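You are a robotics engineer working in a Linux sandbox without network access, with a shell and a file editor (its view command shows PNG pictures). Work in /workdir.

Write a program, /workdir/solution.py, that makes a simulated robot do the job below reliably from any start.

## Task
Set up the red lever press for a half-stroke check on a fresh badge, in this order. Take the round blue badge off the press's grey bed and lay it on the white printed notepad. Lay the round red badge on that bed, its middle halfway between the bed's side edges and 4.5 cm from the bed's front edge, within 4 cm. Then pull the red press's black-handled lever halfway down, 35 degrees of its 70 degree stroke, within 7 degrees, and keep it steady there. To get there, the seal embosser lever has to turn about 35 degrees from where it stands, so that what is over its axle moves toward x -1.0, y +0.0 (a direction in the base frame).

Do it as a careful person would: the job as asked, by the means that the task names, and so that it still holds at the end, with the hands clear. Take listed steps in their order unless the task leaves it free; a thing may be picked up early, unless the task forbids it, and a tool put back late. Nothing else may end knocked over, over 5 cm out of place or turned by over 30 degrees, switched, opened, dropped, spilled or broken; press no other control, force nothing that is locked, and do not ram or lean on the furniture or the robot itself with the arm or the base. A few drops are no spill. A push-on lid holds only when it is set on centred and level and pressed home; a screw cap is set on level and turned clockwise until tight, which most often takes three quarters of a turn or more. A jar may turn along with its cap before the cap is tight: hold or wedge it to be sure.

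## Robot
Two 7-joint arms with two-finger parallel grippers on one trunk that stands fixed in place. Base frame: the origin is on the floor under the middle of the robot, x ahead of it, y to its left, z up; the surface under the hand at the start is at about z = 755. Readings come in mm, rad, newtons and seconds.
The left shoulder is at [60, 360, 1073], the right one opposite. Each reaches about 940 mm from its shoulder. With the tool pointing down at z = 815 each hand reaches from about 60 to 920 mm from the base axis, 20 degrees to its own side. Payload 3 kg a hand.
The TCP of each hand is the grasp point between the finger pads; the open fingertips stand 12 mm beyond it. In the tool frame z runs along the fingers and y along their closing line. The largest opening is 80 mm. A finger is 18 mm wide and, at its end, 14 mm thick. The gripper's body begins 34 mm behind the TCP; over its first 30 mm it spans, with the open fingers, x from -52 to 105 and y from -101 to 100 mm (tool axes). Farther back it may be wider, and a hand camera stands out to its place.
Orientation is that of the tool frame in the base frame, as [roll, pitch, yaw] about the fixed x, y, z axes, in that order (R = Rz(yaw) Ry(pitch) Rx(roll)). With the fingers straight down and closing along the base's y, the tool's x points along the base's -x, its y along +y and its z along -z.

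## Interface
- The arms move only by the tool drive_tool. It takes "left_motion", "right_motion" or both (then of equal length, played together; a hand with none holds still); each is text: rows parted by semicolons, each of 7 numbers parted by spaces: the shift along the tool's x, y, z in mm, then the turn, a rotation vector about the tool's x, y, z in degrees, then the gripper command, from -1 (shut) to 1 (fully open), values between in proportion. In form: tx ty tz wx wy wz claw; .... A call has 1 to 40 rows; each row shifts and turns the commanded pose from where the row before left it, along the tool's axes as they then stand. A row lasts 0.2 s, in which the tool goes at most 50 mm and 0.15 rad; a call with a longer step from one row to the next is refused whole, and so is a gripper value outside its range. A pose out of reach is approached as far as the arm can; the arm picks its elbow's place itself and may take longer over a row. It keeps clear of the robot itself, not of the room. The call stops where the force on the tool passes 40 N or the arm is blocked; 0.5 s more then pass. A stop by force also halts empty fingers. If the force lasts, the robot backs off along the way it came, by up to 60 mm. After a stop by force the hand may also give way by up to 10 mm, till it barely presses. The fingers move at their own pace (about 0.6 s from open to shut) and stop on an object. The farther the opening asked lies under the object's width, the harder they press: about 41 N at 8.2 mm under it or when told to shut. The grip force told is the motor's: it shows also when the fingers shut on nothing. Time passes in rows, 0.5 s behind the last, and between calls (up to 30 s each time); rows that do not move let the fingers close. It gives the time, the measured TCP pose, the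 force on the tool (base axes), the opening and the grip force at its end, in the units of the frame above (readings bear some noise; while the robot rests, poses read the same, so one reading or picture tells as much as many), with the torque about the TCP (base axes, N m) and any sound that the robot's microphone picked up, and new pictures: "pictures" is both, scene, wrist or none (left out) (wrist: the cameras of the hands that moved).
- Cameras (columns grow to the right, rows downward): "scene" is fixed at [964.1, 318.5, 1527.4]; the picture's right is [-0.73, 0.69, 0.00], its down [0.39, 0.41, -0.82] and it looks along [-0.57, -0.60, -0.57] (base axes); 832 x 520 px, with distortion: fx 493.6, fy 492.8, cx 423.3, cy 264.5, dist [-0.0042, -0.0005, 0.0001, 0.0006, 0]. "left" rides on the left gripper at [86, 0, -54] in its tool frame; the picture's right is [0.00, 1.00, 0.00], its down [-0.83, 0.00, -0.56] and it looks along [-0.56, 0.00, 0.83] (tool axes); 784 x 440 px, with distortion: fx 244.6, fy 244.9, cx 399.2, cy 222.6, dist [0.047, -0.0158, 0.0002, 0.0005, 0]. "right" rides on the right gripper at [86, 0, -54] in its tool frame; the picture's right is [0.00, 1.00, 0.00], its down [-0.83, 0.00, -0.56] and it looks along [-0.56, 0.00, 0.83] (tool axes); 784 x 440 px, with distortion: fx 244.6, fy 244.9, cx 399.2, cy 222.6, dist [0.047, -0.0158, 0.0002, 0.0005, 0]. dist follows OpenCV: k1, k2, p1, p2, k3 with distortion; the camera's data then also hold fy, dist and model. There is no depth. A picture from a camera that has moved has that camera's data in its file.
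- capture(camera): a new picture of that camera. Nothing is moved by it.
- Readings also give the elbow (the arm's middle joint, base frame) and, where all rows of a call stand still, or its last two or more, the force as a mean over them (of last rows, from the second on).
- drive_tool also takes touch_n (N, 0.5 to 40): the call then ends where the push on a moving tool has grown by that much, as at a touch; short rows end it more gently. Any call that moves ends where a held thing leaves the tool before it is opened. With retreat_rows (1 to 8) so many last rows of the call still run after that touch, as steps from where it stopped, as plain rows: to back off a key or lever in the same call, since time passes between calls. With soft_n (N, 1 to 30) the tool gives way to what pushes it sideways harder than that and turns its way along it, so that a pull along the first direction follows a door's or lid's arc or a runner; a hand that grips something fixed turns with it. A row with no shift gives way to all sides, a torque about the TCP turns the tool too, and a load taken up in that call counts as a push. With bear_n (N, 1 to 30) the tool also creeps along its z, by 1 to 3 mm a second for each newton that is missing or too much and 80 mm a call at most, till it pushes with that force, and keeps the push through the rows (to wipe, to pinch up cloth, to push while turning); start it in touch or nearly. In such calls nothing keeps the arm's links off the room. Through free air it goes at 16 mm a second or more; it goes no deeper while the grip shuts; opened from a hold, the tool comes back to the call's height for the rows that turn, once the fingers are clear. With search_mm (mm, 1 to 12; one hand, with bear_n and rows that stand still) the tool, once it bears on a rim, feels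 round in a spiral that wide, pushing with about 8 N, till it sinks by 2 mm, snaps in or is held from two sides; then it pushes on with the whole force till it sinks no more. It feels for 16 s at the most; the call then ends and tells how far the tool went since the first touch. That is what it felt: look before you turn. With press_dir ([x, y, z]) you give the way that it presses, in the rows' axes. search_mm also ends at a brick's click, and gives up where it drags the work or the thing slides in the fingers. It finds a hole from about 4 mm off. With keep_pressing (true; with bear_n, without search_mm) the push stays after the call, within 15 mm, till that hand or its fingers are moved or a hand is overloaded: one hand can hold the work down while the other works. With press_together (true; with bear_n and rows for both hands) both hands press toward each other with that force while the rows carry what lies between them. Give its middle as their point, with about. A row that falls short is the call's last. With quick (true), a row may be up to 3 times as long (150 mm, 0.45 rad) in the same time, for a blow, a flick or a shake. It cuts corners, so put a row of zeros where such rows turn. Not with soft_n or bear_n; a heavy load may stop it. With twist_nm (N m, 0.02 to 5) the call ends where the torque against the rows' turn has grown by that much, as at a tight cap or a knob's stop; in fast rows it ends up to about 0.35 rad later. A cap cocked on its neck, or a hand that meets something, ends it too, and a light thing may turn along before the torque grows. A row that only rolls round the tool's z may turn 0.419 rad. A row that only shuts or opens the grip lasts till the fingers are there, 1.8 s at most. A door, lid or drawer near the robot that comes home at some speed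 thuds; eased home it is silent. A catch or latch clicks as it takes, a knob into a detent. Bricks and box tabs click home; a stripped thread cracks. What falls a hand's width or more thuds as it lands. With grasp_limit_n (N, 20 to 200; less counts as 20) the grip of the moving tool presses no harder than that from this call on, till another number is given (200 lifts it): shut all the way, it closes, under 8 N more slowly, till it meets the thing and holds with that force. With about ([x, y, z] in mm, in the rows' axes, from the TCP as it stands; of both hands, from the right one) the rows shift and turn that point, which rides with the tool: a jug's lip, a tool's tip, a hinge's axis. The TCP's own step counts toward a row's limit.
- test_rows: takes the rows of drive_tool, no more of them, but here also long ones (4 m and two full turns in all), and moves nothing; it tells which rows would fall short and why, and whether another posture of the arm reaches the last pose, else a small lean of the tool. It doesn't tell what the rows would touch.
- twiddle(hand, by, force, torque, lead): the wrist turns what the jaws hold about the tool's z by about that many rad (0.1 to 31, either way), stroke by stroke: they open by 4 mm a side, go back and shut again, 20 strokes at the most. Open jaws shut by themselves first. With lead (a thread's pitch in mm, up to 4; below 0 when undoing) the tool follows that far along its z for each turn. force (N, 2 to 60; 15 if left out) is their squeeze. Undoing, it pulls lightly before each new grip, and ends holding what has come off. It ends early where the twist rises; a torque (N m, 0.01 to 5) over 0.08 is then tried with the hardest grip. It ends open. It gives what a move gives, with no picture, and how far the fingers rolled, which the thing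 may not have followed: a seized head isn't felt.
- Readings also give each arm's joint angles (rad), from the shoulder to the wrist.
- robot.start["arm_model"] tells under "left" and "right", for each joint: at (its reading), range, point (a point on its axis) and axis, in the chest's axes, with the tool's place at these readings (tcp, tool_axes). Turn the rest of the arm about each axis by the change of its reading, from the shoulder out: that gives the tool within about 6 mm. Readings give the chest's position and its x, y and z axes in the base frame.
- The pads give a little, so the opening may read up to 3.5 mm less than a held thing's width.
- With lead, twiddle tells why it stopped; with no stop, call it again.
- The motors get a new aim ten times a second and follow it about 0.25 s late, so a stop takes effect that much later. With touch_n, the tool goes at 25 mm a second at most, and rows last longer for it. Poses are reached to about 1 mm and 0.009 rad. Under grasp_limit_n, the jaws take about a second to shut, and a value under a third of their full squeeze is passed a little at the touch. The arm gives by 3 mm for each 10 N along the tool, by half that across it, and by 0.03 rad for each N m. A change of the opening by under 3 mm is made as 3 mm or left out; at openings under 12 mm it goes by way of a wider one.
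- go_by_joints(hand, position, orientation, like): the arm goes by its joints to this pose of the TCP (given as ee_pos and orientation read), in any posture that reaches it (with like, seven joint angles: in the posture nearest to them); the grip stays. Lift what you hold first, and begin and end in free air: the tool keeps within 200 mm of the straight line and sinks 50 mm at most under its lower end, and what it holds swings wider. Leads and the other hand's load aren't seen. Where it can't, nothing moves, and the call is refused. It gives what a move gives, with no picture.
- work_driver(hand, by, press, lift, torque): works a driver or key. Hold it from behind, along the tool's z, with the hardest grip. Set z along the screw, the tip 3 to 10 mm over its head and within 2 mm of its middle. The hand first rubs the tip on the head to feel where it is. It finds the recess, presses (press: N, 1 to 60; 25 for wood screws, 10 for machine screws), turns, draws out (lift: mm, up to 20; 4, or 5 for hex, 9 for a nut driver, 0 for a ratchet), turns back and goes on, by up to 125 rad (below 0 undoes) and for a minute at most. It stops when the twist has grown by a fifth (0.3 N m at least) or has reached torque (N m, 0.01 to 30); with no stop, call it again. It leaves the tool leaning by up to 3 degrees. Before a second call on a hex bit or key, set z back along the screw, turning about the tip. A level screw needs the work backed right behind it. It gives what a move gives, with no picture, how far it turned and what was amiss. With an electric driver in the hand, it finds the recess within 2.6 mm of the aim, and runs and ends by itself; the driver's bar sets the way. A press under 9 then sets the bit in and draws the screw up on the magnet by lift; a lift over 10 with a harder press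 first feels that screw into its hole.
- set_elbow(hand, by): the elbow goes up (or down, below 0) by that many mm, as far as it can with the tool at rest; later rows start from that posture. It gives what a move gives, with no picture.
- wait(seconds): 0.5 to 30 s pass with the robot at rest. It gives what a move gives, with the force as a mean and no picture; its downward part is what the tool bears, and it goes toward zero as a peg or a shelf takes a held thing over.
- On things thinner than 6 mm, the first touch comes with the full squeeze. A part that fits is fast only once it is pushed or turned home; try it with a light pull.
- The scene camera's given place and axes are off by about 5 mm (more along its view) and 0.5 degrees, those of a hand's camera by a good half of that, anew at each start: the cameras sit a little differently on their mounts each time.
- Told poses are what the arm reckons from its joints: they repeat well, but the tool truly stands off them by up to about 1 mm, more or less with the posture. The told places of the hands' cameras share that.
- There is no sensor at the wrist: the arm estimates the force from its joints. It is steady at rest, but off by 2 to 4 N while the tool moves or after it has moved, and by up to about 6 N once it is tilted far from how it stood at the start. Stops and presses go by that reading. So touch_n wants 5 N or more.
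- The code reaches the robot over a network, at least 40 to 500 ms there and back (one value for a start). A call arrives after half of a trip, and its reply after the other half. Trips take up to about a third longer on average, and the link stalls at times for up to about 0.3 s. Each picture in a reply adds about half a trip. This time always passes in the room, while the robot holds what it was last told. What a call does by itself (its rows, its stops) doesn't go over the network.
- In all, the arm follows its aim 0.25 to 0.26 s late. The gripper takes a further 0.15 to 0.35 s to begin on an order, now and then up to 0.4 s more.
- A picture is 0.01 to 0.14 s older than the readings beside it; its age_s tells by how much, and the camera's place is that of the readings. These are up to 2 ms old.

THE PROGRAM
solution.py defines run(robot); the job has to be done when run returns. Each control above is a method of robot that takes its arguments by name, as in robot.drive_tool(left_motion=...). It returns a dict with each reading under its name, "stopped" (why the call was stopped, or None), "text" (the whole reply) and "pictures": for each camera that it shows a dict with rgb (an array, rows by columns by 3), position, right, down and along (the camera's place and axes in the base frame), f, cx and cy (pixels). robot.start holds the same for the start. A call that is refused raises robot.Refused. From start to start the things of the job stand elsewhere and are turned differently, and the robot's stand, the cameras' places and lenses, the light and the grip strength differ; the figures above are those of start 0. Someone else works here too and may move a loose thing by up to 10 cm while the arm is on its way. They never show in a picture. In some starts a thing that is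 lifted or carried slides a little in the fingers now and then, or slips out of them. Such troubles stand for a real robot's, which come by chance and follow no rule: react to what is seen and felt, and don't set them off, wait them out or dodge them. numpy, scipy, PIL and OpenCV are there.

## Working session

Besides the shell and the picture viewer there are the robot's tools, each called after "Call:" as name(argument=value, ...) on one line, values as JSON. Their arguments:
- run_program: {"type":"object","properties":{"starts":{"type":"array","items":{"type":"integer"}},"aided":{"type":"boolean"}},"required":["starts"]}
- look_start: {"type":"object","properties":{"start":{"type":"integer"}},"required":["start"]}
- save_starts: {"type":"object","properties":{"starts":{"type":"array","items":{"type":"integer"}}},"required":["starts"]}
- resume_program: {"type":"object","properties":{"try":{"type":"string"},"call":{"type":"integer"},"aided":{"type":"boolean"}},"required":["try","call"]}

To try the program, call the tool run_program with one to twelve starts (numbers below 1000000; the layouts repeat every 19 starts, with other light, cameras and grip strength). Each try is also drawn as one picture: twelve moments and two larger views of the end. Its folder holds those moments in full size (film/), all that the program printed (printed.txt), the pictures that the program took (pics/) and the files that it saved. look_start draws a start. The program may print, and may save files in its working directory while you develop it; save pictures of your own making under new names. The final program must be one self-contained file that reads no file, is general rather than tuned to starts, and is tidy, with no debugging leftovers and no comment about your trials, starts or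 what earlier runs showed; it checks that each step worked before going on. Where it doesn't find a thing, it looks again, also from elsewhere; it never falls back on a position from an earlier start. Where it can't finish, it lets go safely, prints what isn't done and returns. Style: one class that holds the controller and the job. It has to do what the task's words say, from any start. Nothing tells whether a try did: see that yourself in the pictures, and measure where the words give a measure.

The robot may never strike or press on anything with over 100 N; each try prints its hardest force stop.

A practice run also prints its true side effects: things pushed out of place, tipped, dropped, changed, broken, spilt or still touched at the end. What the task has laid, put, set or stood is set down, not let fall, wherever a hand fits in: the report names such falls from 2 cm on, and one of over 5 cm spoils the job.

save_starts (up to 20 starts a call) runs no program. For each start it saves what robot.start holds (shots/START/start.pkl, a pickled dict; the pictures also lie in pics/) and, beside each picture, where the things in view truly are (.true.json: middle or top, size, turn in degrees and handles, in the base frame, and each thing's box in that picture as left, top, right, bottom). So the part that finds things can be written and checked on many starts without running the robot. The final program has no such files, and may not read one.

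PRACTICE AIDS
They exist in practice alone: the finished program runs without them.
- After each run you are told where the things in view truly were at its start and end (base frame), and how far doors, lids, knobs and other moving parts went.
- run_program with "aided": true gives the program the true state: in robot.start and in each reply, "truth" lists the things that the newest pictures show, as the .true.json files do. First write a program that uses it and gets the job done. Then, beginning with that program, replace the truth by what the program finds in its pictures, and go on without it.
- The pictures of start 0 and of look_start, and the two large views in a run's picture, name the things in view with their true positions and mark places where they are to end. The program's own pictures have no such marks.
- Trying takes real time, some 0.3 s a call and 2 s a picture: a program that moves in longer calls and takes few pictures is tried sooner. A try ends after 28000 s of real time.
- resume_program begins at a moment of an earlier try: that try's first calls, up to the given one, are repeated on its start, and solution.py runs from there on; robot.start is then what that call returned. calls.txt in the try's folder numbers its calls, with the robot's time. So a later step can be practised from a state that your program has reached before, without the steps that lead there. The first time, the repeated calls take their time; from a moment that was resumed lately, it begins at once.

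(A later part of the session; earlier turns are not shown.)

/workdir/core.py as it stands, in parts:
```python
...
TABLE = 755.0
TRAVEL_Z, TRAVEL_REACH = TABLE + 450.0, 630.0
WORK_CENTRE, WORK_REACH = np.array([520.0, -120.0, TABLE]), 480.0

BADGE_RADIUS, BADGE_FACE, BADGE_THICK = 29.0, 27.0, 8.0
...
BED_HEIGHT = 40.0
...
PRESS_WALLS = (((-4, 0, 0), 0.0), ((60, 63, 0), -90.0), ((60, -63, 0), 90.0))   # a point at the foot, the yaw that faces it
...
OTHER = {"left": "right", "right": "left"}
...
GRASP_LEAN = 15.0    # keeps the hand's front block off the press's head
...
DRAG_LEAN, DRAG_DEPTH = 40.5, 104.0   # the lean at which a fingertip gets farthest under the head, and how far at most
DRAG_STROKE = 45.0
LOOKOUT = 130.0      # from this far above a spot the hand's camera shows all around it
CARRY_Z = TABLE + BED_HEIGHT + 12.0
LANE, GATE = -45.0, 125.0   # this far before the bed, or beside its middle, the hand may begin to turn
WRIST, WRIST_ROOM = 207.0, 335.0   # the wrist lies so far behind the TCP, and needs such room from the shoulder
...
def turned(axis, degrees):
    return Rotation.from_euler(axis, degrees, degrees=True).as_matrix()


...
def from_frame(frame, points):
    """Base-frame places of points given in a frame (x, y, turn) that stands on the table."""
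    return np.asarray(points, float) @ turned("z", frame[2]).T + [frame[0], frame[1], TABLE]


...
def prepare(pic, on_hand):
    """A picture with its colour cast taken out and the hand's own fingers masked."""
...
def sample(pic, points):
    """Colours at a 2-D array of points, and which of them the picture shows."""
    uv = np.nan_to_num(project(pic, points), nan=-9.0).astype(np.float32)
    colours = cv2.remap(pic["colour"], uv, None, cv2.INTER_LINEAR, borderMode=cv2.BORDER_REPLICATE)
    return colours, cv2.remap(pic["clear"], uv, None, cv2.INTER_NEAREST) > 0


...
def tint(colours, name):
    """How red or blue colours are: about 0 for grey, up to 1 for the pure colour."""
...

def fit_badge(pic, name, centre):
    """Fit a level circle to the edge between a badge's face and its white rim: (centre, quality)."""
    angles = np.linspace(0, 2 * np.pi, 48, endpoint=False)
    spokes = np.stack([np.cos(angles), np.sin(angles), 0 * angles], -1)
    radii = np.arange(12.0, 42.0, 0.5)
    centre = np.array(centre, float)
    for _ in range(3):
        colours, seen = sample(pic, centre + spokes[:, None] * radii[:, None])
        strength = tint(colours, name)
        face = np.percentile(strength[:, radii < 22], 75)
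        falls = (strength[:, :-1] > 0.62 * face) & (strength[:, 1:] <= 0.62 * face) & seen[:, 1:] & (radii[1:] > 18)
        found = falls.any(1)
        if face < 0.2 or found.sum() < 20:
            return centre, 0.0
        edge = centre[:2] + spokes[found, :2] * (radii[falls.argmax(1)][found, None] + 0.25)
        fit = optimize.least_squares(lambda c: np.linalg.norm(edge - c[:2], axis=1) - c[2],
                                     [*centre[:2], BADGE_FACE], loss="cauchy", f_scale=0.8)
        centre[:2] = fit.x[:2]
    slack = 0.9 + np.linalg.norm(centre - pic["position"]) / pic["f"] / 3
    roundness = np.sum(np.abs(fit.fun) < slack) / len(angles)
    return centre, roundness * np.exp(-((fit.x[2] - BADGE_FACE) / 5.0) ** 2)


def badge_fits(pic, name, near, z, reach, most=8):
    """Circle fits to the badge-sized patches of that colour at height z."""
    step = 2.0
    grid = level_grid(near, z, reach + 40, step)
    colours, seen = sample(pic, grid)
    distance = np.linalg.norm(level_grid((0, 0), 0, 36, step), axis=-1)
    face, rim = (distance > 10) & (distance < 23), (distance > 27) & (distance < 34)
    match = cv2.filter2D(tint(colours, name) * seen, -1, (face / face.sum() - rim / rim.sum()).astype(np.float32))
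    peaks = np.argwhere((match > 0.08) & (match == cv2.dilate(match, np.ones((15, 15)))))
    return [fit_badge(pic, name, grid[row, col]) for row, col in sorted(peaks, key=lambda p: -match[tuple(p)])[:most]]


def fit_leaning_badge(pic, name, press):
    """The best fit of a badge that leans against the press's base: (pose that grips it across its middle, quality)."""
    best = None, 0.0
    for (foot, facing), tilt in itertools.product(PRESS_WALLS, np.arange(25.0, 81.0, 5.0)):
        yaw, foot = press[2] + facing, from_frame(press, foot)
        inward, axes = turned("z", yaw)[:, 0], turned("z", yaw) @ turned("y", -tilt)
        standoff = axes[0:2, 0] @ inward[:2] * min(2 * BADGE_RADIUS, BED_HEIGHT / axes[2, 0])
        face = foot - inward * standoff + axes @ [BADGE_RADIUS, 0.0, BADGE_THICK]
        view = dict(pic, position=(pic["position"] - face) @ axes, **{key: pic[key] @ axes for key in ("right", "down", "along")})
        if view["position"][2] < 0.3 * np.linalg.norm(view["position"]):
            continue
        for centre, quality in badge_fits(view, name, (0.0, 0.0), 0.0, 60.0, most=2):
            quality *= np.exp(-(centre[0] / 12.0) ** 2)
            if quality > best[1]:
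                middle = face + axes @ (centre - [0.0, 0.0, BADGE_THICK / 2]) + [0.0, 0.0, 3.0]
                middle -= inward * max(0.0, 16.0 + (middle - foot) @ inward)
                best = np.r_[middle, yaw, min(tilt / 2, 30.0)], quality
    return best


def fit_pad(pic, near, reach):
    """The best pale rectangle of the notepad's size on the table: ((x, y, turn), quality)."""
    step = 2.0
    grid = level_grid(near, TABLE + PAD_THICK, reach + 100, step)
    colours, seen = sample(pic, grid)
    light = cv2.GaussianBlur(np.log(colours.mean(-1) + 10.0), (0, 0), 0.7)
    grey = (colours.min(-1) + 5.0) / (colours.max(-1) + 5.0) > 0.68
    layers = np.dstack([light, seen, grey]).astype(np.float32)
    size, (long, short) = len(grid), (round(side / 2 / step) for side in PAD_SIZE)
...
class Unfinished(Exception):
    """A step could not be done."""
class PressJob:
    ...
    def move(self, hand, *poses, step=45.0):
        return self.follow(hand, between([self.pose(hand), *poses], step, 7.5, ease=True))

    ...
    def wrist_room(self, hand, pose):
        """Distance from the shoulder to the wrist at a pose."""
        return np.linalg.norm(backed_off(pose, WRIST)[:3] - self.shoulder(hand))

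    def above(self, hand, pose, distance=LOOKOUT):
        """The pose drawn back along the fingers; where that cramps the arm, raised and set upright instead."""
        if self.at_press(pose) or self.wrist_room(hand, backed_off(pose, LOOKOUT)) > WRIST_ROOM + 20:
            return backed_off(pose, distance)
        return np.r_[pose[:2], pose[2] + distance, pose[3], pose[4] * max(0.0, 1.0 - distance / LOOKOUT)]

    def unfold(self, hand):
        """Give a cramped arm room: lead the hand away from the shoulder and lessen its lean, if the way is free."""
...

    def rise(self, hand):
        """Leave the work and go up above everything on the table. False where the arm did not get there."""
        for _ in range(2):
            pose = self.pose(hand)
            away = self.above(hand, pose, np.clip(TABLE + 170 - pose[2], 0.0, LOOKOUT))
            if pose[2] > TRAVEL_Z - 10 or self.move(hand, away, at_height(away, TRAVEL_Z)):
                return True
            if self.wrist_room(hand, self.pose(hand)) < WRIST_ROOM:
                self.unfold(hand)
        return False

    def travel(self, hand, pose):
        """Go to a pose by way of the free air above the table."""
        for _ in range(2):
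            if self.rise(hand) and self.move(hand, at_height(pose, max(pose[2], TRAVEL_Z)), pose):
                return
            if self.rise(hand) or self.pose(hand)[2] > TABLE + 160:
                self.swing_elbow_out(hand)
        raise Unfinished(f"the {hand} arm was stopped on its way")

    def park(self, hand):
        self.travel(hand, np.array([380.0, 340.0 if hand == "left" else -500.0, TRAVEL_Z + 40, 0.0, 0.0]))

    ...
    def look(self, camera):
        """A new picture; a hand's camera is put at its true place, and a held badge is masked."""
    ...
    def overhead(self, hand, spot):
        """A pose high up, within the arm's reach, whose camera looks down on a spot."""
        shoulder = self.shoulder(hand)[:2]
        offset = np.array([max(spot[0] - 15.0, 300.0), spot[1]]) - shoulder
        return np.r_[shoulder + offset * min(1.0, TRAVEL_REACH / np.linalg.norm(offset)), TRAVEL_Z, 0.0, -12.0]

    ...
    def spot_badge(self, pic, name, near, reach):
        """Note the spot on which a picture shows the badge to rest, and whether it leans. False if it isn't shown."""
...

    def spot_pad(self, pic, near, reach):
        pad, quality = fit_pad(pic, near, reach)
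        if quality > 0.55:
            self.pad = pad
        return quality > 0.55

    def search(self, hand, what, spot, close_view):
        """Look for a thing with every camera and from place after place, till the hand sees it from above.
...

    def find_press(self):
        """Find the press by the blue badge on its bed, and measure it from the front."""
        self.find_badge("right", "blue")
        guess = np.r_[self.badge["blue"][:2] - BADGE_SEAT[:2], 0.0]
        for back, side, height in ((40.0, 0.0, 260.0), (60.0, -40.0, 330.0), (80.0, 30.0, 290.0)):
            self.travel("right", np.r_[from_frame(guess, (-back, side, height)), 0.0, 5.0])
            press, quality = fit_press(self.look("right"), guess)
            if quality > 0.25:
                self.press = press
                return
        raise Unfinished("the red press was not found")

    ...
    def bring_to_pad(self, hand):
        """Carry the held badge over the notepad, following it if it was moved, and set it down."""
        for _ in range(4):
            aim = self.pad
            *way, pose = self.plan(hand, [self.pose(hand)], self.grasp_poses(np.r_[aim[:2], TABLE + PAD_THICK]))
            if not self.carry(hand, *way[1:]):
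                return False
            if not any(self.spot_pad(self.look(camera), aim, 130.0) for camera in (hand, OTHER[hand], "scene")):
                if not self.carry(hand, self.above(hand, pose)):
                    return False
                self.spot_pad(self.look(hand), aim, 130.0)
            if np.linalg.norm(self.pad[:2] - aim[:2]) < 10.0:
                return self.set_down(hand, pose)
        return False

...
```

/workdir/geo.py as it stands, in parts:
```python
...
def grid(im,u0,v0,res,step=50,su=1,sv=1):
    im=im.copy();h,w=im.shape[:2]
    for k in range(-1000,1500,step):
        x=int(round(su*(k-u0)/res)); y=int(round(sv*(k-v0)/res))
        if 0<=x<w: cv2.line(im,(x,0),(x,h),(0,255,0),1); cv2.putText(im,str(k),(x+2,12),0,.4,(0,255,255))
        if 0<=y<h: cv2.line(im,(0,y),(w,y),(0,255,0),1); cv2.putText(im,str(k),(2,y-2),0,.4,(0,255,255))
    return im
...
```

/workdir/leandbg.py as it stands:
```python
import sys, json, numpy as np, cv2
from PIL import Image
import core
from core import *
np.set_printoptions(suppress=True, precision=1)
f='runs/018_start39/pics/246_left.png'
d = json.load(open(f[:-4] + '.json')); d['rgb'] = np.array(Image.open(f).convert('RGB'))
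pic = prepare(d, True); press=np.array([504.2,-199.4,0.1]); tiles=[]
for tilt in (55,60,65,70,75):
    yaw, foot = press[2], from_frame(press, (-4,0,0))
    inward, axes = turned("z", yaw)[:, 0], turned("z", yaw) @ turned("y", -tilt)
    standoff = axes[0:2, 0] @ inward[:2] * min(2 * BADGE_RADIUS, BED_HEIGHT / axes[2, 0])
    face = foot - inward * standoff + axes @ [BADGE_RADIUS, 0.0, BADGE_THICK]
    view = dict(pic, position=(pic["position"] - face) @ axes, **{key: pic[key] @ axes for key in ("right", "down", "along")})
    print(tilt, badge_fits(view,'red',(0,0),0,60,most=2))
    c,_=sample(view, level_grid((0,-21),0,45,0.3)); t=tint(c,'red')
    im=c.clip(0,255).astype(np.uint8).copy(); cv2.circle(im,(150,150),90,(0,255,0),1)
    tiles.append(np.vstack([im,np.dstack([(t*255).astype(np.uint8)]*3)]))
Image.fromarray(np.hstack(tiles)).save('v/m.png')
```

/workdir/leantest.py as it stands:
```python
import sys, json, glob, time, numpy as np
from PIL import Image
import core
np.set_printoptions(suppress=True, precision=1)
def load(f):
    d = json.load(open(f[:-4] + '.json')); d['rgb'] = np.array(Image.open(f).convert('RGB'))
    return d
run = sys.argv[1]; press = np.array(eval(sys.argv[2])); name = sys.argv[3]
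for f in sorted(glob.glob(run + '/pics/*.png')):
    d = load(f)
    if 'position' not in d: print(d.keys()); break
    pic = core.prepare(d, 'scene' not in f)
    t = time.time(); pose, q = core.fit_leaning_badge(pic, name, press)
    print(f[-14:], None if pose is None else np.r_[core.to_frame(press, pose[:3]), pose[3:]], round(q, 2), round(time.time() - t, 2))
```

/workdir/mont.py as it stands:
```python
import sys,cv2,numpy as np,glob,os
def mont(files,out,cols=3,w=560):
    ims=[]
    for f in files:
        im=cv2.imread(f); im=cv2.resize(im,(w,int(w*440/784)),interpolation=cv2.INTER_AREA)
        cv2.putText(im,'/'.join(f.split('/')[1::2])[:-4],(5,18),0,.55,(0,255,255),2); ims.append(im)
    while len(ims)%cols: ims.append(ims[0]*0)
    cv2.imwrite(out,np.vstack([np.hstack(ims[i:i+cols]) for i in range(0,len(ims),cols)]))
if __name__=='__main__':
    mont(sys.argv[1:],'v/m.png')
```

View /workdir/v/m.png

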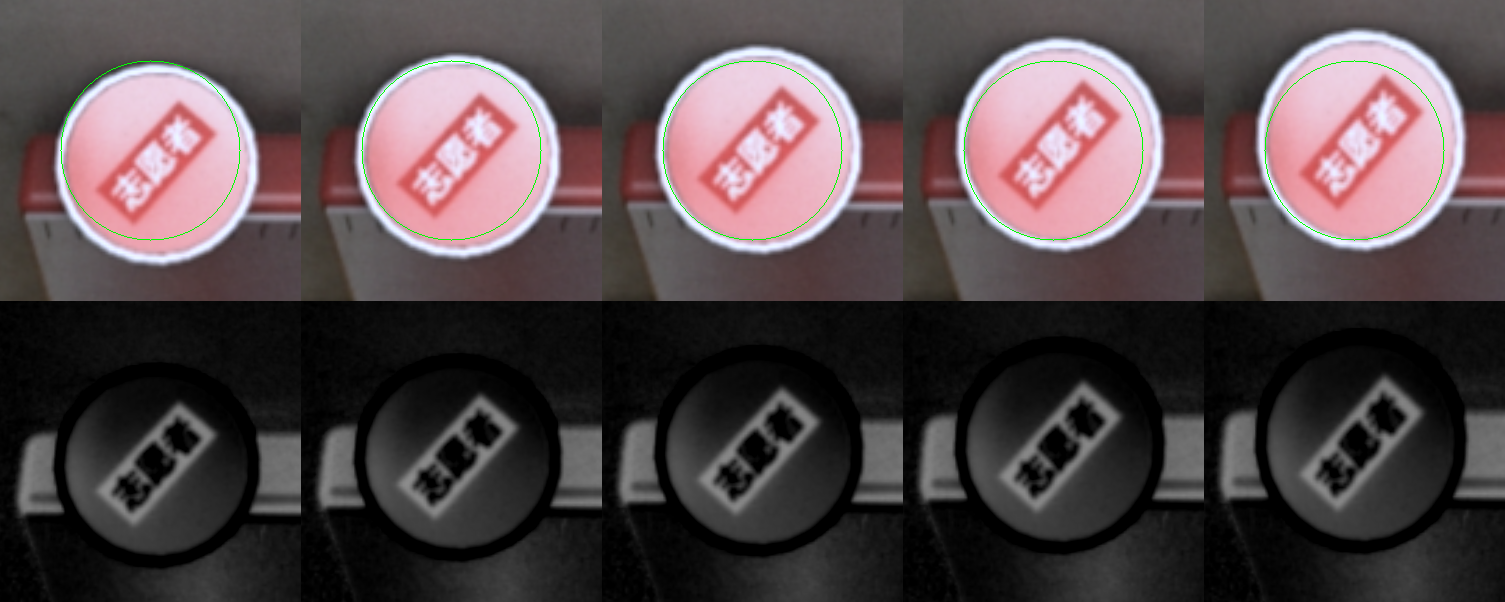

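```bash
cd /workdir && cp core.py core_v3.py && python3 - <<'EOF'
s = open('core.py').read()
old = s[s.index('def fit_badge(pic'):s.index('def badge_fits(pic')]
new = '''def fit_badge(pic, name, centre):
    """Fit a level circle to the edge between a badge's face and its white rim: (centre, quality)."""
    angles = np.linspace(0, 2 * np.pi, 48, endpoint=False)
    spokes = np.stack([np.cos(angles), np.sin(angles), 0 * angles], -1)
    radii = np.arange(12.0, 42.0, 0.5)
    centre = np.array(centre, float)
    for _ in range(3):
        colours, seen = sample(pic, centre + spokes[:, None] * radii[:, None])
        strength = tint(colours, name)
        face = np.percentile(strength[:, radii < 22], 75)
        inside = np.minimum(face, np.roll(strength, 10, 1))   # glare can pale a part of the face
        faded = strength <= 0.62 * inside
        falls = faded & ~np.roll(faded, 1, 1) & (inside > 0.2 * face) & seen & (radii > 18)
        found = falls.any(1)
        if face < 0.15 or found.sum() < 20:
            return centre, 0.0
        edge = centre[:2] + spokes[found, :2] * (radii[falls.argmax(1)][found, None] - 0.25)
        fit = optimize.least_squares(lambda c: np.linalg.norm(edge - c[:2], axis=1) - c[2],
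                                     [*centre[:2], BADGE_FACE], loss="cauchy", f_scale=0.8)
        centre[:2] = fit.x[:2]
    slack = 0.9 + np.linalg.norm(centre - pic["position"]) / pic["f"] / 3
    roundness = np.sum(np.abs(fit.fun) < slack) / len(angles)
    return centre, roundness * np.exp(-((fit.x[2] - BADGE_FACE) / 5.0) ** 2)


'''
s = s.replace(old, new)
open('core.py', 'w').write(s)
EOF
python3 leandbg.py; nproc
cat > valbadge.py <<'EOF'
import sys, json, glob, re, pickle, numpy as np, cv2
from PIL import Image
from multiprocessing import Pool
import core, core_v3
cv2.setNumThreads(1)
def one(a):
    f, truths = a
    d = json.load(open(f[:-4] + '.json')); d['rgb'] = np.array(Image.open(f).convert('RGB'))
    pic = core.prepare(d, 'scene' not in f); out = []
    for name in ('red', 'blue'):
        res = []
        for m in (core_v3, core):
            good = bad = 0; where = None
            for z in (763.0, 803.0):
                for c, q in m.badge_fits(pic, name, m.WORK_CENTRE, z, m.WORK_REACH):
                    T = truths[name]
                    near = np.linalg.norm(T[:, :2] - c[:2], axis=1)
                    if ((near < 18) & (np.abs(T[:, 2] + 4 - z) < 10)).any(): good = max(good, q)
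                    elif q > bad and (z < 780 or (400 < c[0] < 750 and -270 < c[1] < -80)): bad, where = q, c.round()
            res += [good, bad, where]
        out.append((f, name, *res))
    return out
jobs = []
for r in sorted(glob.glob('runs/00[5-7]*') + glob.glob('runs/010*')):
    try: L = open(r + '/log.txt').read()
    except FileNotFoundError: continue
    truths = {n: np.array([eval(x) for x in re.findall(r'TRUTH %s badge blank (\[.*?\])' % n, L)]) for n in ('red', 'blue')}
    if not len(truths['red']): continue
    jobs += [(f, truths) for f in sorted(glob.glob(r + '/pics/*.png'))]
print(len(jobs))
with Pool() as p: R = sum(p.map(one, jobs, 4), [])
pickle.dump(R, open('valbadge.pkl', 'wb'))
A = np.array([[r[2], r[3], r[5], r[6]] for r in R])
print('good>0.5 old/new', (A[:, 0] > .5).sum(), (A[:, 2] > .5).sum(), 'mean', A[A[:, 0] > .5][:, [0, 2]].mean(0))
print('bad>0.4', (A[:, 1] > .4).sum(), (A[:, 3] > .4).sum(), 'bad>0.5', (A[:, 1] > .5).sum(), (A[:, 3] > .5).sum())
print('bad wins', ((A[:, 1] > .5) & (A[:, 1] > A[:, 0])).sum(), ((A[:, 3] > .5) & (A[:, 3] > A[:, 2])).sum())
for r in R:
    if (r[6] > .5 and r[6] > r[5]) or (r[3] > .5 and r[3] > r[2]) or r[5] < r[2] - 0.15: print(r[0][5:], r[1], *[round(float(x), 2) if np.ndim(x) == 0 and x is not None else x for x in r[2:]])
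EOF
OMP_NUM_THREADS=1 OPENBLAS_NUM_THREADS=1 timeout 570 python3 valbadge.py | tail -50
```

```text
55 [(array([ 4.5, 33.7,  0. ]), np.float64(0.08382918679027088)), (array([91.6, -6.2,  0. ]), np.float64(0.20202301603922085))]
60 [(array([ 3.8, 34.4,  0. ]), np.float64(0.1509809735138561)), (array([88.6, -3.4,  0. ]), np.float64(0.20840299800694773))]
65 [(array([-4.7, 34.4,  0. ]), np.float64(0.11965654278782771)), (array([  0. , -19.3,   0. ]), np.float64(0.6648005761667776))]
70 [(array([ 2.7, 35.3,  0. ]), np.float64(0.18273836914380912)), (array([ -1.3, -19.3,   0. ]), np.float64(0.6552218086115947))]
75 [(array([-2. , 35.6,  0. ]), np.float64(0.17108953460408294)), (array([ -1.9, -19.4,   0. ]), np.float64(0.6276989089834857))]
2
007_start20/pics/006_right.png blue 0.92 0.98 [ 566. -175.  763.] 0.93 0.97 [ 567. -175.  763.]
007_start20/pics/008_right.png blue 0.94 0.96 [ 554. -198.  763.] 0.94 0.95 [ 554. -198.  763.]
007_start20/pics/016_right.png blue 0.95 0.96 [ 561. -180.  763.] 0.96 0.94 [ 561. -180.  763.]
007_start20/pics/021_right.png blue 0.92 0.98 [ 567. -180.  763.] 0.93 0.97 [ 567. -180.  763.]
007_start20/pics/022_right.png blue 0.92 0.98 [ 567. -180.  763.] 0.93 0.97 [ 567. -180.  763.]
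007_start20/pics/025_right.png blue 0.94 0.96 [ 553. -198.  763.] 0.94 0.96 [ 553. -198.  763.]
007_start22/pics/052_left.png blue 0.0 1.0 [ 445. -466.  763.] 0.0 0.99 [ 445. -466.  763.]
007_start22/pics/055_left.png blue 0.0 1.0 [ 448. -462.  763.] 0.0 1.0 [ 448. -462.  763.]
007_start22/pics/056_left.png blue 0.0 1.0 [ 448. -462.  763.] 0.0 1.0 [ 448. -462.  763.]
007_start22/pics/058_left.png blue 0.0 1.0 [ 448. -465.  763.] 0.0 0.99 [ 448. -465.  763.]
007_start22/pics/060_left.png blue 0.0 1.0 [ 450. -462.  763.] 0.0 1.0 [ 450. -462.  763.]
007_start22/pics/061_left.png blue 0.0 1.0 [ 450. -462.  763.] 0.0 1.0 [ 450. -462.  763.]
007_start22/pics/064_left.png blue 0.0 1.0 [ 448. -463.  763.] 0.0 0.99 [ 447. -463.  763.]
007_start22/pics/087_left.png blue 0.0 0.51 [ 445. -458.  763.] 0.0 0.51 [ 445. -458.  763.]
007_start22/pics/105_right.png red 0.6 0.62 [ 503. -134.  763.] 0.65 0.64 [ 504. -134.  763.]
007_start22/pics/108_right.png red 0.63 0.61 [ 504. -134.  763.] 0.65 0.66 [ 504. -134.  763.]
007_start23/pics/103_right.png red 0.62 0.63 [ 594. -139.  763.] 0.63 0.66 [ 594. -139.  763.]
007_start23/pics/106_right.png red 0.62 0.61 [ 594. -139.  763.] 0.62 0.65 [ 594. -139.  763.]
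007_start30/pics/061_left.png blue 0.56 0.7 [1033.  137.  763.] 0.59 0.75 [1034.  137.  763.]
007_start30/pics/118_right.png red 0.94 0.98 [ 447. -138.  763.] 0.95 0.97 [ 447. -138.  763.]
007_start30/pics/131_right.png red 0.57 0.64 [ 447. -139.  763.] 0.64 0.66 [ 447. -139.  763.]
007_start30/pics/133_right.png red 0.59 0.64 [ 447. -139.  763.] 0.64 0.68 [ 447. -139.  763.]
010_start26/pics/108_right.png red 0.54 0.54 [ 490. -137.  763.] 0.58 0.63 [ 490. -137.  763.]
010_start26/pics/111_right.png red 0.54 0.55 [ 490. -137.  763.] 0.59 0.62 [ 490. -137.  763.]
010_start28/pics/008_right.png blue 0.91 0.98 [ 500. -201.  763.] 0.92 0.98 [ 501. -200.  763.]
010_start28/pics/019_right.png blue 0.89 1.0 [ 508. -189.  763.] 0.89 0.99 [ 508. -189.  763.]
010_start28/pics/025_right.png blue 0.92 0.98 [ 500. -201.  763.] 0.93 0.97 [ 500. -201.  763.]
010_start28/pics/102_right.png red 0.94 0.94 [ 493. -187.  763.] 0.95 0.95 [ 493. -187.  763.]
010_start28/pics/115_right.png red 0.51 0.63 [ 493. -189.  763.] 0.51 0.64 [ 493. -190.  763.]
010_start28/pics/118_right.png red 0.5 0.61 [ 493. -189.  763.] 0.5 0.64 [ 493. -190.  763.]
010_start31/pics/112_right.png red 0.64 0.62 [ 495. -137.  763.] 0.64 0.69 [ 495. -137.  763.]
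010_start33/pics/127_right.png red 0.61 0.63 [ 551. -141.  763.] 0.65 0.67 [ 551. -141.  763.]
010_start33/pics/130_right.png red 0.62 0.63 [ 551. -141.  763.] 0.65 0.65 [ 551. -141.  763.]
010_start35/pics/004_right.png blue 0.95 0.96 [ 512. -124.  763.] 0.97 0.94 [ 512. -124.  763.]
010_start35/pics/005_right.png blue 0.96 0.96 [ 512. -124.  763.] 0.97 0.94 [ 512. -124.  763.]
010_start35/pics/079_left.png blue 0.2 0.0 None 0.0 0.0 None
010_start35/pics/101_right.png red 0.92 0.99 [ 496. -138.  763.] 0.94 0.98 [ 496. -138.  763.]
010_start35/pics/114_right.png red 0.61 0.67 [ 496. -139.  763.] 0.64 0.68 [ 496. -138.  763.]
010_start35/pics/117_right.png red 0.6 0.71 [ 496. -139.  763.] 0.64 0.66 [ 496. -139.  763.]
010_start39/pics/000_left.png blue 0.95 0.98 [ 555. -213.  763.] 0.95 0.98 [ 555. -213.  763.]
010_start39/pics/002_left.png blue 0.91 0.99 [ 562. -235.  763.] 0.92 0.98 [ 562. -235.  763.]
010_start39/pics/070_left.png blue 0.68 0.1 [1043. -232.  763.] 0.0 0.53 [ 452. -447.  763.]
010_start39/pics/073_left.png blue 0.0 0.63 [ 452. -454.  763.] 0.0 0.31 [ 450. -450.  763.]
010_start39/pics/108_right.png red 0.54 0.58 [ 547. -188.  763.] 0.61 0.66 [ 547. -188.  763.]
010_start39/pics/111_right.png red 0.52 0.58 [ 547. -188.  763.] 0.6 0.67 [ 547. -188.  763.]
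010_start41/pics/002_left.png blue 0.93 0.98 [ 506. -186.  763.] 0.93 0.98 [ 506. -186.  763.]
010_start41/pics/115_right.png red 0.92 1.0 [ 496. -140.  763.] 0.92 0.99 [ 496. -140.  763.]
010_start41/pics/128_right.png red 0.54 0.62 [ 496. -141.  763.] 0.55 0.65 [ 496. -141.  763.]
010_start41/pics/130_right.png red 0.54 0.62 [ 496. -141.  763.] 0.54 0.67 [ 496. -141.  763.]
010_start49/pics/049_left.png blue 0.69 0.7 [1047.  129.  763.] 0.71 0.8 [1047.  129.  763.]
```

```bash
cd /workdir && python3 - <<'EOF'
import pickle, numpy as np, json, glob
R = pickle.load(open('valbadge.pkl','rb'))
A = np.array([[r[2], r[3], r[5], r[6]] for r in R]); print(len(R))
m = A[:,0] > .5
print('good>0.5 old/new', m.sum(), (A[:,2] > .5).sum(), 'mean', A[m][:, [0, 2]].mean(0), 'worse by .1', (A[:,2] < A[:,0]-.1).sum(), 'better by .1', (A[:,2] > A[:,0]+.1).sum())
import collections
for k,(qi,wi) in dict(old=(3,4),new=(6,7)).items():
    C = collections.defaultdict(list)
    for r in R:
        w = r[wi]
        if r[qi] > .45 and not (400 < w[0] < 740 and -262 < w[1] < -88) and not (r[1]=='blue' and w[1] < -300 and w[0]<620):
            C[(r[1], int(round(w[0],-2)), int(round(w[1],-2)), w[2])].append(round(r[qi],2))
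    print(k, {kk:(len(v), max(v)) for kk,v in C.items()})
P=[];B=[]
for s in range(19):
    T=json.load(open(glob.glob(f'shots/{s}/**/*scene*.true.json',recursive=True)[0]))
    T=T if isinstance(T,list) else T['things']
    for f in glob.glob(f'shots/{s}/**/*.true.json',recursive=True):
        T=json.load(open(f)); T=T if isinstance(T,list) else T['things']
        for t in T:
            c=t.get('centre') or t.get('middle') or t.get('top')
            if t['name']=='pad of statements': P.append(c)
            if t['name']=='red badge blank': B.append(c)
print(np.min(P,0),np.max(P,0),np.min(B,0),np.max(B,0))
EOF
```

```text
1794
good>0.5 old/new 1517 1520 mean [0.9454473  0.95105302] worse by .1 5 better by .1 34
old {('red', 400, -600, np.float64(763.0)): (24, np.float64(0.53)), ('blue', 1000, -200, np.float64(763.0)): (2, np.float64(0.46)), ('blue', 1000, 100, np.float64(763.0)): (6, np.float64(0.82)), ('red', 400, 200, np.float64(763.0)): (2, np.float64(1.0)), ('red', 500, -100, np.float64(803.0)): (5, np.float64(0.78)), ('red', 400, -100, np.float64(803.0)): (2, np.float64(0.74)), ('red', 600, 0, np.float64(763.0)): (1, np.float64(0.93)), ('red', 300, -600, np.float64(763.0)): (1, np.float64(0.46))}
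new {('blue', 1000, 100, np.float64(763.0)): (7, np.float64(0.83)), ('red', 400, 200, np.float64(763.0)): (2, np.float64(1.0)), ('red', 700, -600, np.float64(763.0)): (1, np.float64(0.45)), ('red', 500, -100, np.float64(803.0)): (5, np.float64(0.78)), ('red', 400, -100, np.float64(803.0)): (4, np.float64(0.74)), ('red', 600, 0, np.float64(763.0)): (1, np.float64(0.95)), ('red', 400, -600, np.float64(763.0)): (2, np.float64(0.46))}
[ 392. -525.  758.] [ 604. -320.  758.] [ 328. -107.  759.] [658. 233. 759.]
```

```bash
cd /workdir && python3 - <<'EOF'
s = open('core.py').read()
s = s.replace('''    peaks = np.argwhere((match > 0.08) & (match == cv2.dilate(match, np.ones((15, 15)))))
''', '''    within = np.linalg.norm(grid[..., :2] - np.asarray(near)[:2], axis=-1) < reach + 20
    peaks = np.argwhere(within & (match > 0.08) & (match == cv2.dilate(match, np.ones((15, 15)))))
''')
s = s.replace('badge_fits(view, name, (0.0, 0.0), 0.0, 60.0, most=2)', 'badge_fits(view, name, (0.0, 0.0), 0.0, 70.0, most=3)')
old = s[s.index('    def rise(self'):s.index('    def travel(self')]
new = '''    def rise(self, hand):
        """Leave the work and go up above everything on the table. False where the arm did not get there."""
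        for _ in range(2):
            pose = self.pose(hand)
            if pose[2] < FREE_Z:
                away = self.above(hand, pose, np.clip(TABLE + 170 - pose[2], 0.0, LOOKOUT))
                self.move(hand, away, np.r_[away[:2], TRAVEL_Z, away[3], min(away[4], GRASP_LEAN)])
            if self.pose(hand)[2] >= FREE_Z:
                return True
            if self.wrist_room(hand, self.pose(hand)) < WRIST_ROOM:
                self.unfold(hand)
        return False

'''
s = s.replace(old, new)
s = s.replace('TRAVEL_Z, TRAVEL_REACH = TABLE + 450.0, 630.0\n', 'FREE_Z, TRAVEL_Z, TRAVEL_REACH = TABLE + 420.0, TABLE + 450.0, 630.0\n')
s = s.replace('340.0 if hand == "left" else -500.0', '340.0 if hand == "left" else -580.0')
open('core.py', 'w').write(s)
EOF
cat > valpad.py <<'EOF'
import sys, json, glob, re, numpy as np, cv2
from PIL import Image
from multiprocessing import Pool
import core
cv2.setNumThreads(1)
def one(a):
    f, pad, org = a
    d = json.load(open(f[:-4] + '.json')); d['rgb'] = np.array(Image.open(f).convert('RGB'))
    pic = core.prepare(d, 'scene' not in f); out = []
    for near in ((org[0] + 200, org[1] - 100), (org[0] + 200, org[1] + 200), (org[0]-50, org[1] + 200)):
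        p, q = core.fit_pad(pic, near, 100.0)
        if np.linalg.norm(p[:2] - pad[:2]) > 40: out.append((round(q, 2), f[5:], (p[:2] - org).round().tolist(), p[2], round(d['position'][2])))
    return out
jobs = []
for r in sorted(glob.glob('runs/010*') + glob.glob('runs/007*')):
    L = open(r + '/log.txt').read()
    pad = np.array(eval(re.search(r'TRUTH pad of statements (\[.*?\])', L)[1])); b = eval(re.search(r'TRUTH blue badge blank (\[.*?\])', L)[1])
    jobs += [(f, pad, np.array([b[0] - 41, b[1]])) for f in sorted(glob.glob(r + '/pics/*.png'))]
print(len(jobs))
with Pool() as p: R = sum(p.map(one, jobs, 4), [])
for r in sorted(R, reverse=True)[:14]: print(r)
EOF
OMP_NUM_THREADS=1 OPENBLAS_NUM_THREADS=1 timeout 570 python3 valpad.py
(cat core.py shim.py droptest.txt; echo "DROPS = ((-17, -20), (45, 70), (-8, 10), (-25, 0), (45, 81), (-6, 0), (45, 65))") > solution.py
```

```text
451
(0.72, '007_start20/pics/000_scene.png', [210.0, 348.0], np.float64(177.0), 1577)
(0.64, '007_start23/pics/019_right.png', [232.0, -132.0], np.float64(90.0), 1275)
(0.63, '007_start23/pics/016_right.png', [234.0, -128.0], np.float64(93.0), 1274)
(0.62, '007_start23/pics/017_right.png', [234.0, -128.0], np.float64(93.0), 1274)
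(0.62, '007_start23/pics/000_scene.png', [-198.0, 8.0], np.float64(90.0), 1523)
(0.61, '010_start49/pics/051_scene.png', [230.0, -114.0], np.float64(90.0), 1545)
(0.61, '010_start49/pics/000_scene.png', [-206.0, 44.0], np.float64(87.0), 1545)
(0.61, '007_start23/pics/006_right.png', [-198.0, 72.0], np.float64(90.0), 1298)
(0.61, '007_start23/pics/005_right.png', [-198.0, 72.0], np.float64(90.0), 1298)
(0.6, '010_start31/pics/042_right.png', [349.0, 10.0], np.float64(96.0), 849)
(0.6, '007_start20/pics/000_scene.png', [261.0, 105.0], np.float64(96.0), 1577)
(0.59, '007_start15/pics/000_scene.png', [115.0, -12.0], np.float64(81.0), 1637)
(0.58, '010_start49/pics/000_scene.png', [230.0, -114.0], np.float64(90.0), 1545)
(0.58, '010_start41/pics/115_right.png', [55.0, 103.0], np.float64(78.0), 1357)
```

Call:
resume_program(try="010_start39", call=64, aided=true)

```text
start 39: the program crashed; ended at 187 s after 51 calls; force stops 0; side effects: none; picture: runs/019_start39/film.png
truly, at the start (base frame, mm): blue badge blank middle [546.0, -200.0, 799.0], turned -90.0 degrees; pad of statements middle [449.0, -428.0, 758.0], turned 117.0 degrees; red badge blank middle [393.0, 44.0, 759.0], turned -126.0 degrees; seal embosser bed top [591.0, -200.0, 795.0], turned -90.0 degrees; seal embosser lever middle [650.0, -254.0, 1010.0], turned to 0.0 degrees (shut 0.0, open 70.0)
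truly, at the end (base frame, mm): blue badge blank middle [447.0, -429.0, 765.0], turned 155.0 degrees; pad of statements middle [449.0, -428.0, 758.0], turned 117.0 degrees; red badge blank middle [550.0, -113.0, 784.0], turned 0.0 degrees; seal embosser bed top [591.0, -200.0, 795.0], turned -90.0 degrees; seal embosser lever middle [650.0, -254.0, 1010.0], turned to 0.0 degrees (shut 0.0, open 70.0); seal embosser middle [620.0, -200.0, 838.0], turned -90.0 degrees
truly, parts that move: seal embosser lever turns from 0 (shut) to 70 (open) degrees: 0 at the start, 0 to 0 on the way, 0 at the end; cream cabinet top drawer key turns from 0 (shut) to 90 (open) degrees: -0 at the start, -0 to -0 on the way, -0 at the end; cream cabinet top drawer slides from 0 (shut) to 285 (open) mm: 0 at the start, 0 to 0 on the way, 0 at the end; cream cabinet middle drawer slides from 0 (shut) to 285 (open) mm: 0 at the start, 0 to 0 on the way, 0 at the end; badge press ram slides from -1 (shut) to 31 (open) mm: -1 at the start, -1 to -1 on the way, -1 at the end; badge press lever turns from 0 (shut) to 70 (open) degrees: 0 at the start, 0 to 0 on the way, 0 at the end; seal embosser ram slides from -1 (shut) to 31 (open) mm: -1 at the start, -1 to -1 on the way, -1 at the end
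(-17, -20) [([-15.0, -20.0, 27.0], 61)]
   seen [-20. -19.   0.] [ 0.1 30. ]
   picked [([-78.0, -19.0, 4.0], 0)]
(45, 70) [([46.0, 86.0, 29.0], 90)]
Traceback (most recent call last):
  File "solution.py", line 977, in run
    j.find_badge(hand, 'red')
    ~~~~~~~~~~~~^^^^^^^^^^^^^
  File "solution.py", line 583, in find_badge
    self.search(hand, f"{name} badge", lambda pic, near, reach: self.spot_badge(pic, name, near, reach), close_view)
    ~~~~~~~~~~~^^^^^^^^^^^^^^^^^^^^^^^^^^^^^^^^^^^^^^^^^^^^^^^^^^^^^^^^^^^^^^^^^^^^^^^^^^^^^^^^^^^^^^^^^^^^^^^^^^^^^
  File "solution.py", line 927, in w
    t = time.process_time(); r = f(self, *a, **k)
                                 ~^^^^^^^^^^^^^^^
  File "solution.py", line 576, in search
    raise Unfinished(f"the {what} was not found")
<run_path>.Unfinished: the red badge was not found
```

```bash
cd /workdir && python3 - <<'EOF'
import re,glob,numpy as np
A={}
for f in sorted(glob.glob('runs/00[5-7]*/log.txt')+glob.glob('runs/010*/log.txt')):
    L=open(f).read().split('\n'); m=re.search(r'TRUTH pad of statements (\[.*?\])','\n'.join(L))
    if not m: continue
    pad=np.array(eval(m[1])); ctx='search'; n=0
    for i,l in enumerate(L):
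        if 'close_on' in l: ctx='carry'
        if 'set_down' in l: ctx='check'
        m=re.search(r'fit_pad -> \((\[.*?\]),(.*?)\)',l)
        if m:
            p=np.array(eval(m[1])); ok=np.linalg.norm(p[:2]-pad[:2])<15
            c=ctx+(str(min(n,1)) if ctx=='search' else ''); n+=1
            A.setdefault((c,ok),[]).append(float(m[2]))
for k,v in A.items(): print(k,len(v),sorted(v)[:12])
EOF
ls runs/019_start39/pics | tail -12; python3 mont.py $(ls runs/019_start39/pics/*.png | tail -9 | head -4)
```

```text
('search0', np.True_) 28 [0.9, 0.9, 0.91, 0.92, 0.92, 0.92, 0.92, 0.92, 0.92, 0.93, 0.93, 0.93]
('search1', np.True_) 29 [0.52, 0.91, 0.91, 0.91, 0.91, 0.91, 0.91, 0.92, 0.92, 0.92, 0.92, 0.92]
('carry', np.True_) 28 [0.51, 0.58, 0.59, 0.59, 0.59, 0.59, 0.59, 0.59, 0.59, 0.59, 0.6, 0.6]
('check', np.True_) 27 [0.91, 0.91, 0.91, 0.91, 0.91, 0.92, 0.92, 0.92, 0.92, 0.92, 0.92, 0.92]
('carry', np.False_) 1 [0.47]
('search1', np.False_) 2 [0.5, 0.62]
131_left.json
131_left.png
133_left.json
133_left.png
136_left.json
136_left.png
138_left.json
138_left.png
140_left.json
140_left.png
143_left.json
143_left.png
```

View /workdir/v/m.png

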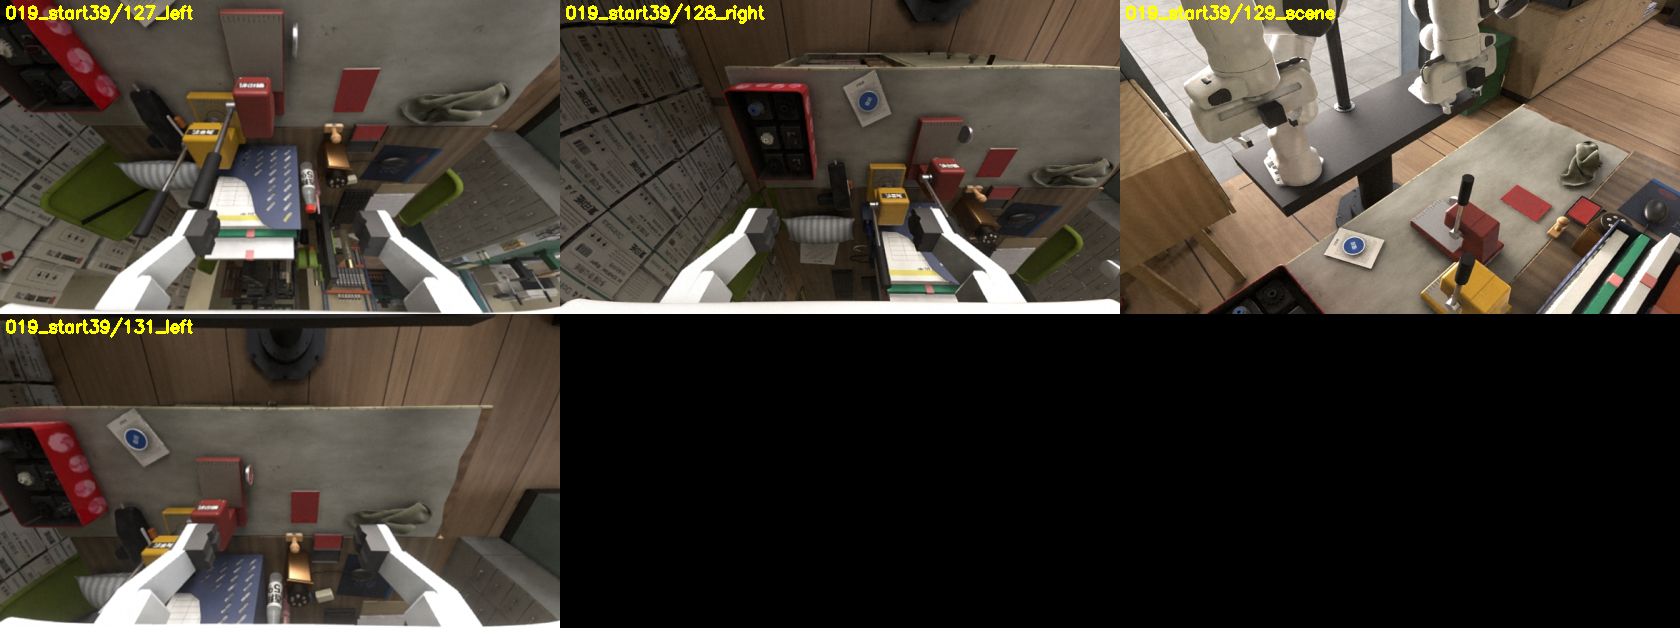

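```bash
cd /workdir && python3 - <<'EOF'
s = open('core.py').read()
old = s[s.index('def fit_leaning_badge(pic'):s.index('def fit_pad(pic')]
new = '''def fit_leaning_badge(pic, name, press):
    """The best fit of a badge that leans against the press's base or stands on edge beside it:
    (the pose that grips it across its middle, quality)."""
    rests = [(tilt, np.cos(np.radians(tilt)) * min(2 * BADGE_RADIUS, BED_HEIGHT / np.sin(np.radians(tilt))))
             for tilt in range(25, 90, 5)] + [(90, gap) for gap in range(0, 50, 6)]
    best = None, 0.0
    for (foot, facing), (tilt, gap) in itertools.product(PRESS_WALLS, rests):
        yaw, foot = press[2] + facing, from_frame(press, foot)
        inward, axes = turned("z", yaw)[:, 0], turned("z", yaw) @ turned("y", -tilt)
        face = foot - inward * gap + axes @ [BADGE_RADIUS, 0.0, BADGE_THICK]
        view = dict(pic, **{key: pic[key] @ axes for key in ("right", "down", "along")})
        view["position"] = (pic["position"] - face) @ axes
        if view["position"][2] < 0.4 * np.linalg.norm(view["position"]):
            continue
        for centre, quality in badge_fits(view, name, (0.0, 0.0), 0.0, 70.0, most=3):
            quality *= np.exp(-(centre[0] / 12.0) ** 2)
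            if quality > best[1]:
                middle = face + axes @ (centre - [0.0, 0.0, BADGE_THICK / 2]) + [0.0, 0.0, 3.0]
                middle -= inward * max(0.0, 16.0 + (middle - foot) @ inward)
                best = np.r_[middle, yaw, min(tilt / 2, WALL_LEAN)], quality
    return best


'''
s = s.replace(old, new)
s = s.replace('''DRAG_STROKE = 45.0
''', '''DRAG_STROKE = 45.0
WALL_LEAN = 30.0     # the most that keeps the camera off the table at a badge that stands on edge
''')

old = s[s.index('    def spot_pad(self'):s.index('    def find_press(self')]
new = '''    def spot_pad(self, pic, near, reach, least=0.75):
        pad, quality = fit_pad(pic, near, reach)
        if quality > least:
            self.pad = pad
        return quality > least

    def search(self, hand, what, spot, close_view, likely=()):
        """Look for a thing with every camera and from place after place, till the hand sees it from close by.

        spot(picture, near, reach) notes the thing if the picture shows it; close_view() gives its noted
        place and the pose from which to make sure of it. The likely lookouts are tried before the others.
        """
        lanes = (0.0, 250.0, -200.0) if hand == "left" else (-400.0, -150.0, -600.0)
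        for lookout in [None, *likely, *(self.overhead(hand, (x, y)) for x in (430.0, 620.0) for y in lanes)]:
            if lookout is not None:
                self.travel(hand, lookout)
            cameras = [hand] if lookout is not None else [hand, OTHER[hand], "scene"]
            if any(spot(self.look(camera), WORK_CENTRE, WORK_REACH) for camera in cameras):
                place, pose = close_view()
                self.travel(hand, pose)
                if spot(self.look(hand), place, 120.0):
                    return
        raise Unfinished(f"the {what} was not found")

    def wall_views(self, hand):
        """Poses that look at the front of the press's base and at its side toward the hand."""
        walls = PRESS_WALLS[:2] if hand == "left" else PRESS_WALLS[::2]
        poses = [np.r_[from_frame(self.press, np.add(foot, turned("z", facing) @ [-30.0, 0.0, 30.0])),
                       self.press[2] + facing, WALL_LEAN] for foot, facing in walls]
        return [self.above(hand, pose) for pose in poses]

    def find_badge(self, hand, name):
        def close_view():
            spot = self.badge[name]
            return spot, self.overhead(hand, spot) if self.leaning is None else self.above(hand, self.leaning)

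        self.search(hand, f"{name} badge", lambda pic, near, reach: self.spot_badge(pic, name, near, reach),
                    close_view, self.wall_views(hand) if self.dropped else ())

    def find_pad(self, hand):
        self.search(hand, "notepad", self.spot_pad, lambda: (self.pad, self.overhead(hand, self.pad)))

'''
s = s.replace(old, new)
s = s.replace("if not any(self.spot_pad(self.look(camera), aim, 130.0) for camera in (hand, OTHER[hand], \"scene\")):", "if not any(self.spot_pad(self.look(camera), aim, 130.0, least=0.55) for camera in (hand, OTHER[hand], \"scene\")):")
s = s.replace("                self.spot_pad(self.look(hand), aim, 130.0)\n", "                self.spot_pad(self.look(hand), aim, 130.0, least=0.55)\n")
open('core.py', 'w').write(s)
EOF
python3 leantest.py runs/019_start39 "[504.2,-199.4,0.1]" red | tail -10
(cat core.py shim.py droptest.txt; echo "DROPS = ((-17, -20), (45, 70), (-8, 10), (-25, 0), (45, 81), (-6, 0), (45, 65))") > solution.py
```

```text
s/114_left.png [-20.  -34.   29.5   0.1  30. ] 0.26 0.94
s/127_left.png [-20.  -33.3  63.1   0.1  27.5] 0.0 0.27
/128_right.png [-20.   22.8  44.6   0.1  30. ] 0.06 0.47
/129_scene.png [ 98.1 -79.   42.8  90.1  30. ] 0.02 0.14
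s/131_left.png [-20.  -26.1  43.2   0.1  30. ] 0.11 0.47
s/133_left.png [ 43.   91.   31.3 -89.9  30. ] 0.83 0.77
s/136_left.png [-20.   43.5  45.4   0.1  30. ] 0.03 0.52
s/138_left.png [ 51.7  79.   31.1 -89.9  25. ] 0.24 0.55
s/140_left.png [ 44.5  91.   31.8 -89.9  30. ] 0.96 0.85
s/143_left.png [  5.8  79.   65.3 -89.9  30. ] 0.0 0.31
```

Call:
resume_program(try="010_start39", call=64, aided=true)

```text
start 39: the program crashed; ended at 228 s after 74 calls; force stops 0; side effects: none; picture: runs/020_start39/film.png
truly, at the start (base frame, mm): blue badge blank middle [546.0, -200.0, 799.0], turned -90.0 degrees; pad of statements middle [449.0, -428.0, 758.0], turned 117.0 degrees; red badge blank middle [393.0, 44.0, 759.0], turned -126.0 degrees; seal embosser bed top [591.0, -200.0, 795.0], turned -90.0 degrees; seal embosser lever middle [650.0, -254.0, 1010.0], turned to 0.0 degrees (shut 0.0, open 70.0)
truly, at the end (base frame, mm): blue badge blank middle [447.0, -429.0, 765.0], turned 155.0 degrees; pad of statements middle [449.0, -428.0, 758.0], turned 117.0 degrees; red badge blank middle [442.0, -189.0, 759.0], turned -120.0 degrees; seal embosser bed top [591.0, -200.0, 795.0], turned -90.0 degrees; seal embosser lever middle [650.0, -254.0, 1010.0], turned to 0.0 degrees (shut 0.0, open 70.0); seal embosser middle [620.0, -200.0, 838.0], turned -90.0 degrees
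truly, parts that move: seal embosser lever turns from 0 (shut) to 70 (open) degrees: 0 at the start, 0 to 0 on the way, 0 at the end; cream cabinet top drawer key turns from 0 (shut) to 90 (open) degrees: -0 at the start, -0 to -0 on the way, -0 at the end; cream cabinet top drawer slides from 0 (shut) to 285 (open) mm: 0 at the start, 0 to 0 on the way, 0 at the end; cream cabinet middle drawer slides from 0 (shut) to 285 (open) mm: 0 at the start, 0 to 0 on the way, 0 at the end; badge press ram slides from -1 (shut) to 31 (open) mm: -1 at the start, -1 to -1 on the way, -1 at the end; badge press lever turns from 0 (shut) to 70 (open) degrees: 0 at the start, 0 to 0 on the way, 0 at the end; seal embosser ram slides from -1 (shut) to 31 (open) mm: -1 at the start, -1 to -1 on the way, -1 at the end
(-17, -20) [([-13.0, -21.0, 28.0], 66)]
   seen [-20. -20.   0.] [ 0.1 30. ]
   picked [([-76.0, -18.0, 4.0], 0)]
(45, 70) [([-75.0, -18.0, 4.0], 0)]
   seen [-77. -16.   0.] False
   picked [([-75.0, -18.0, 4.0], 0)]
(-8, 10) [([-62.0, 11.0, 4.0], 180)]
Traceback (most recent call last):
  File "solution.py", line 989, in run
    j.find_badge(hand, 'red')
    ~~~~~~~~~~~~^^^^^^^^^^^^^
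  File "solution.py", line 594, in find_badge
    self.search(hand, f"{name} badge", lambda pic, near, reach: self.spot_badge(pic, name, near, reach),
    ~~~~~~~~~~~^^^^^^^^^^^^^^^^^^^^^^^^^^^^^^^^^^^^^^^^^^^^^^^^^^^^^^^^^^^^^^^^^^^^^^^^^^^^^^^^^^^^^^^^^
  File "solution.py", line 939, in w
    t = time.process_time(); r = f(self, *a, **k)
                                 ~^^^^^^^^^^^^^^^
  File "solution.py", line 580, in search
    raise Unfinished(f"the {what} was not found")
<run_path>.Unfinished: the red badge was not found
```

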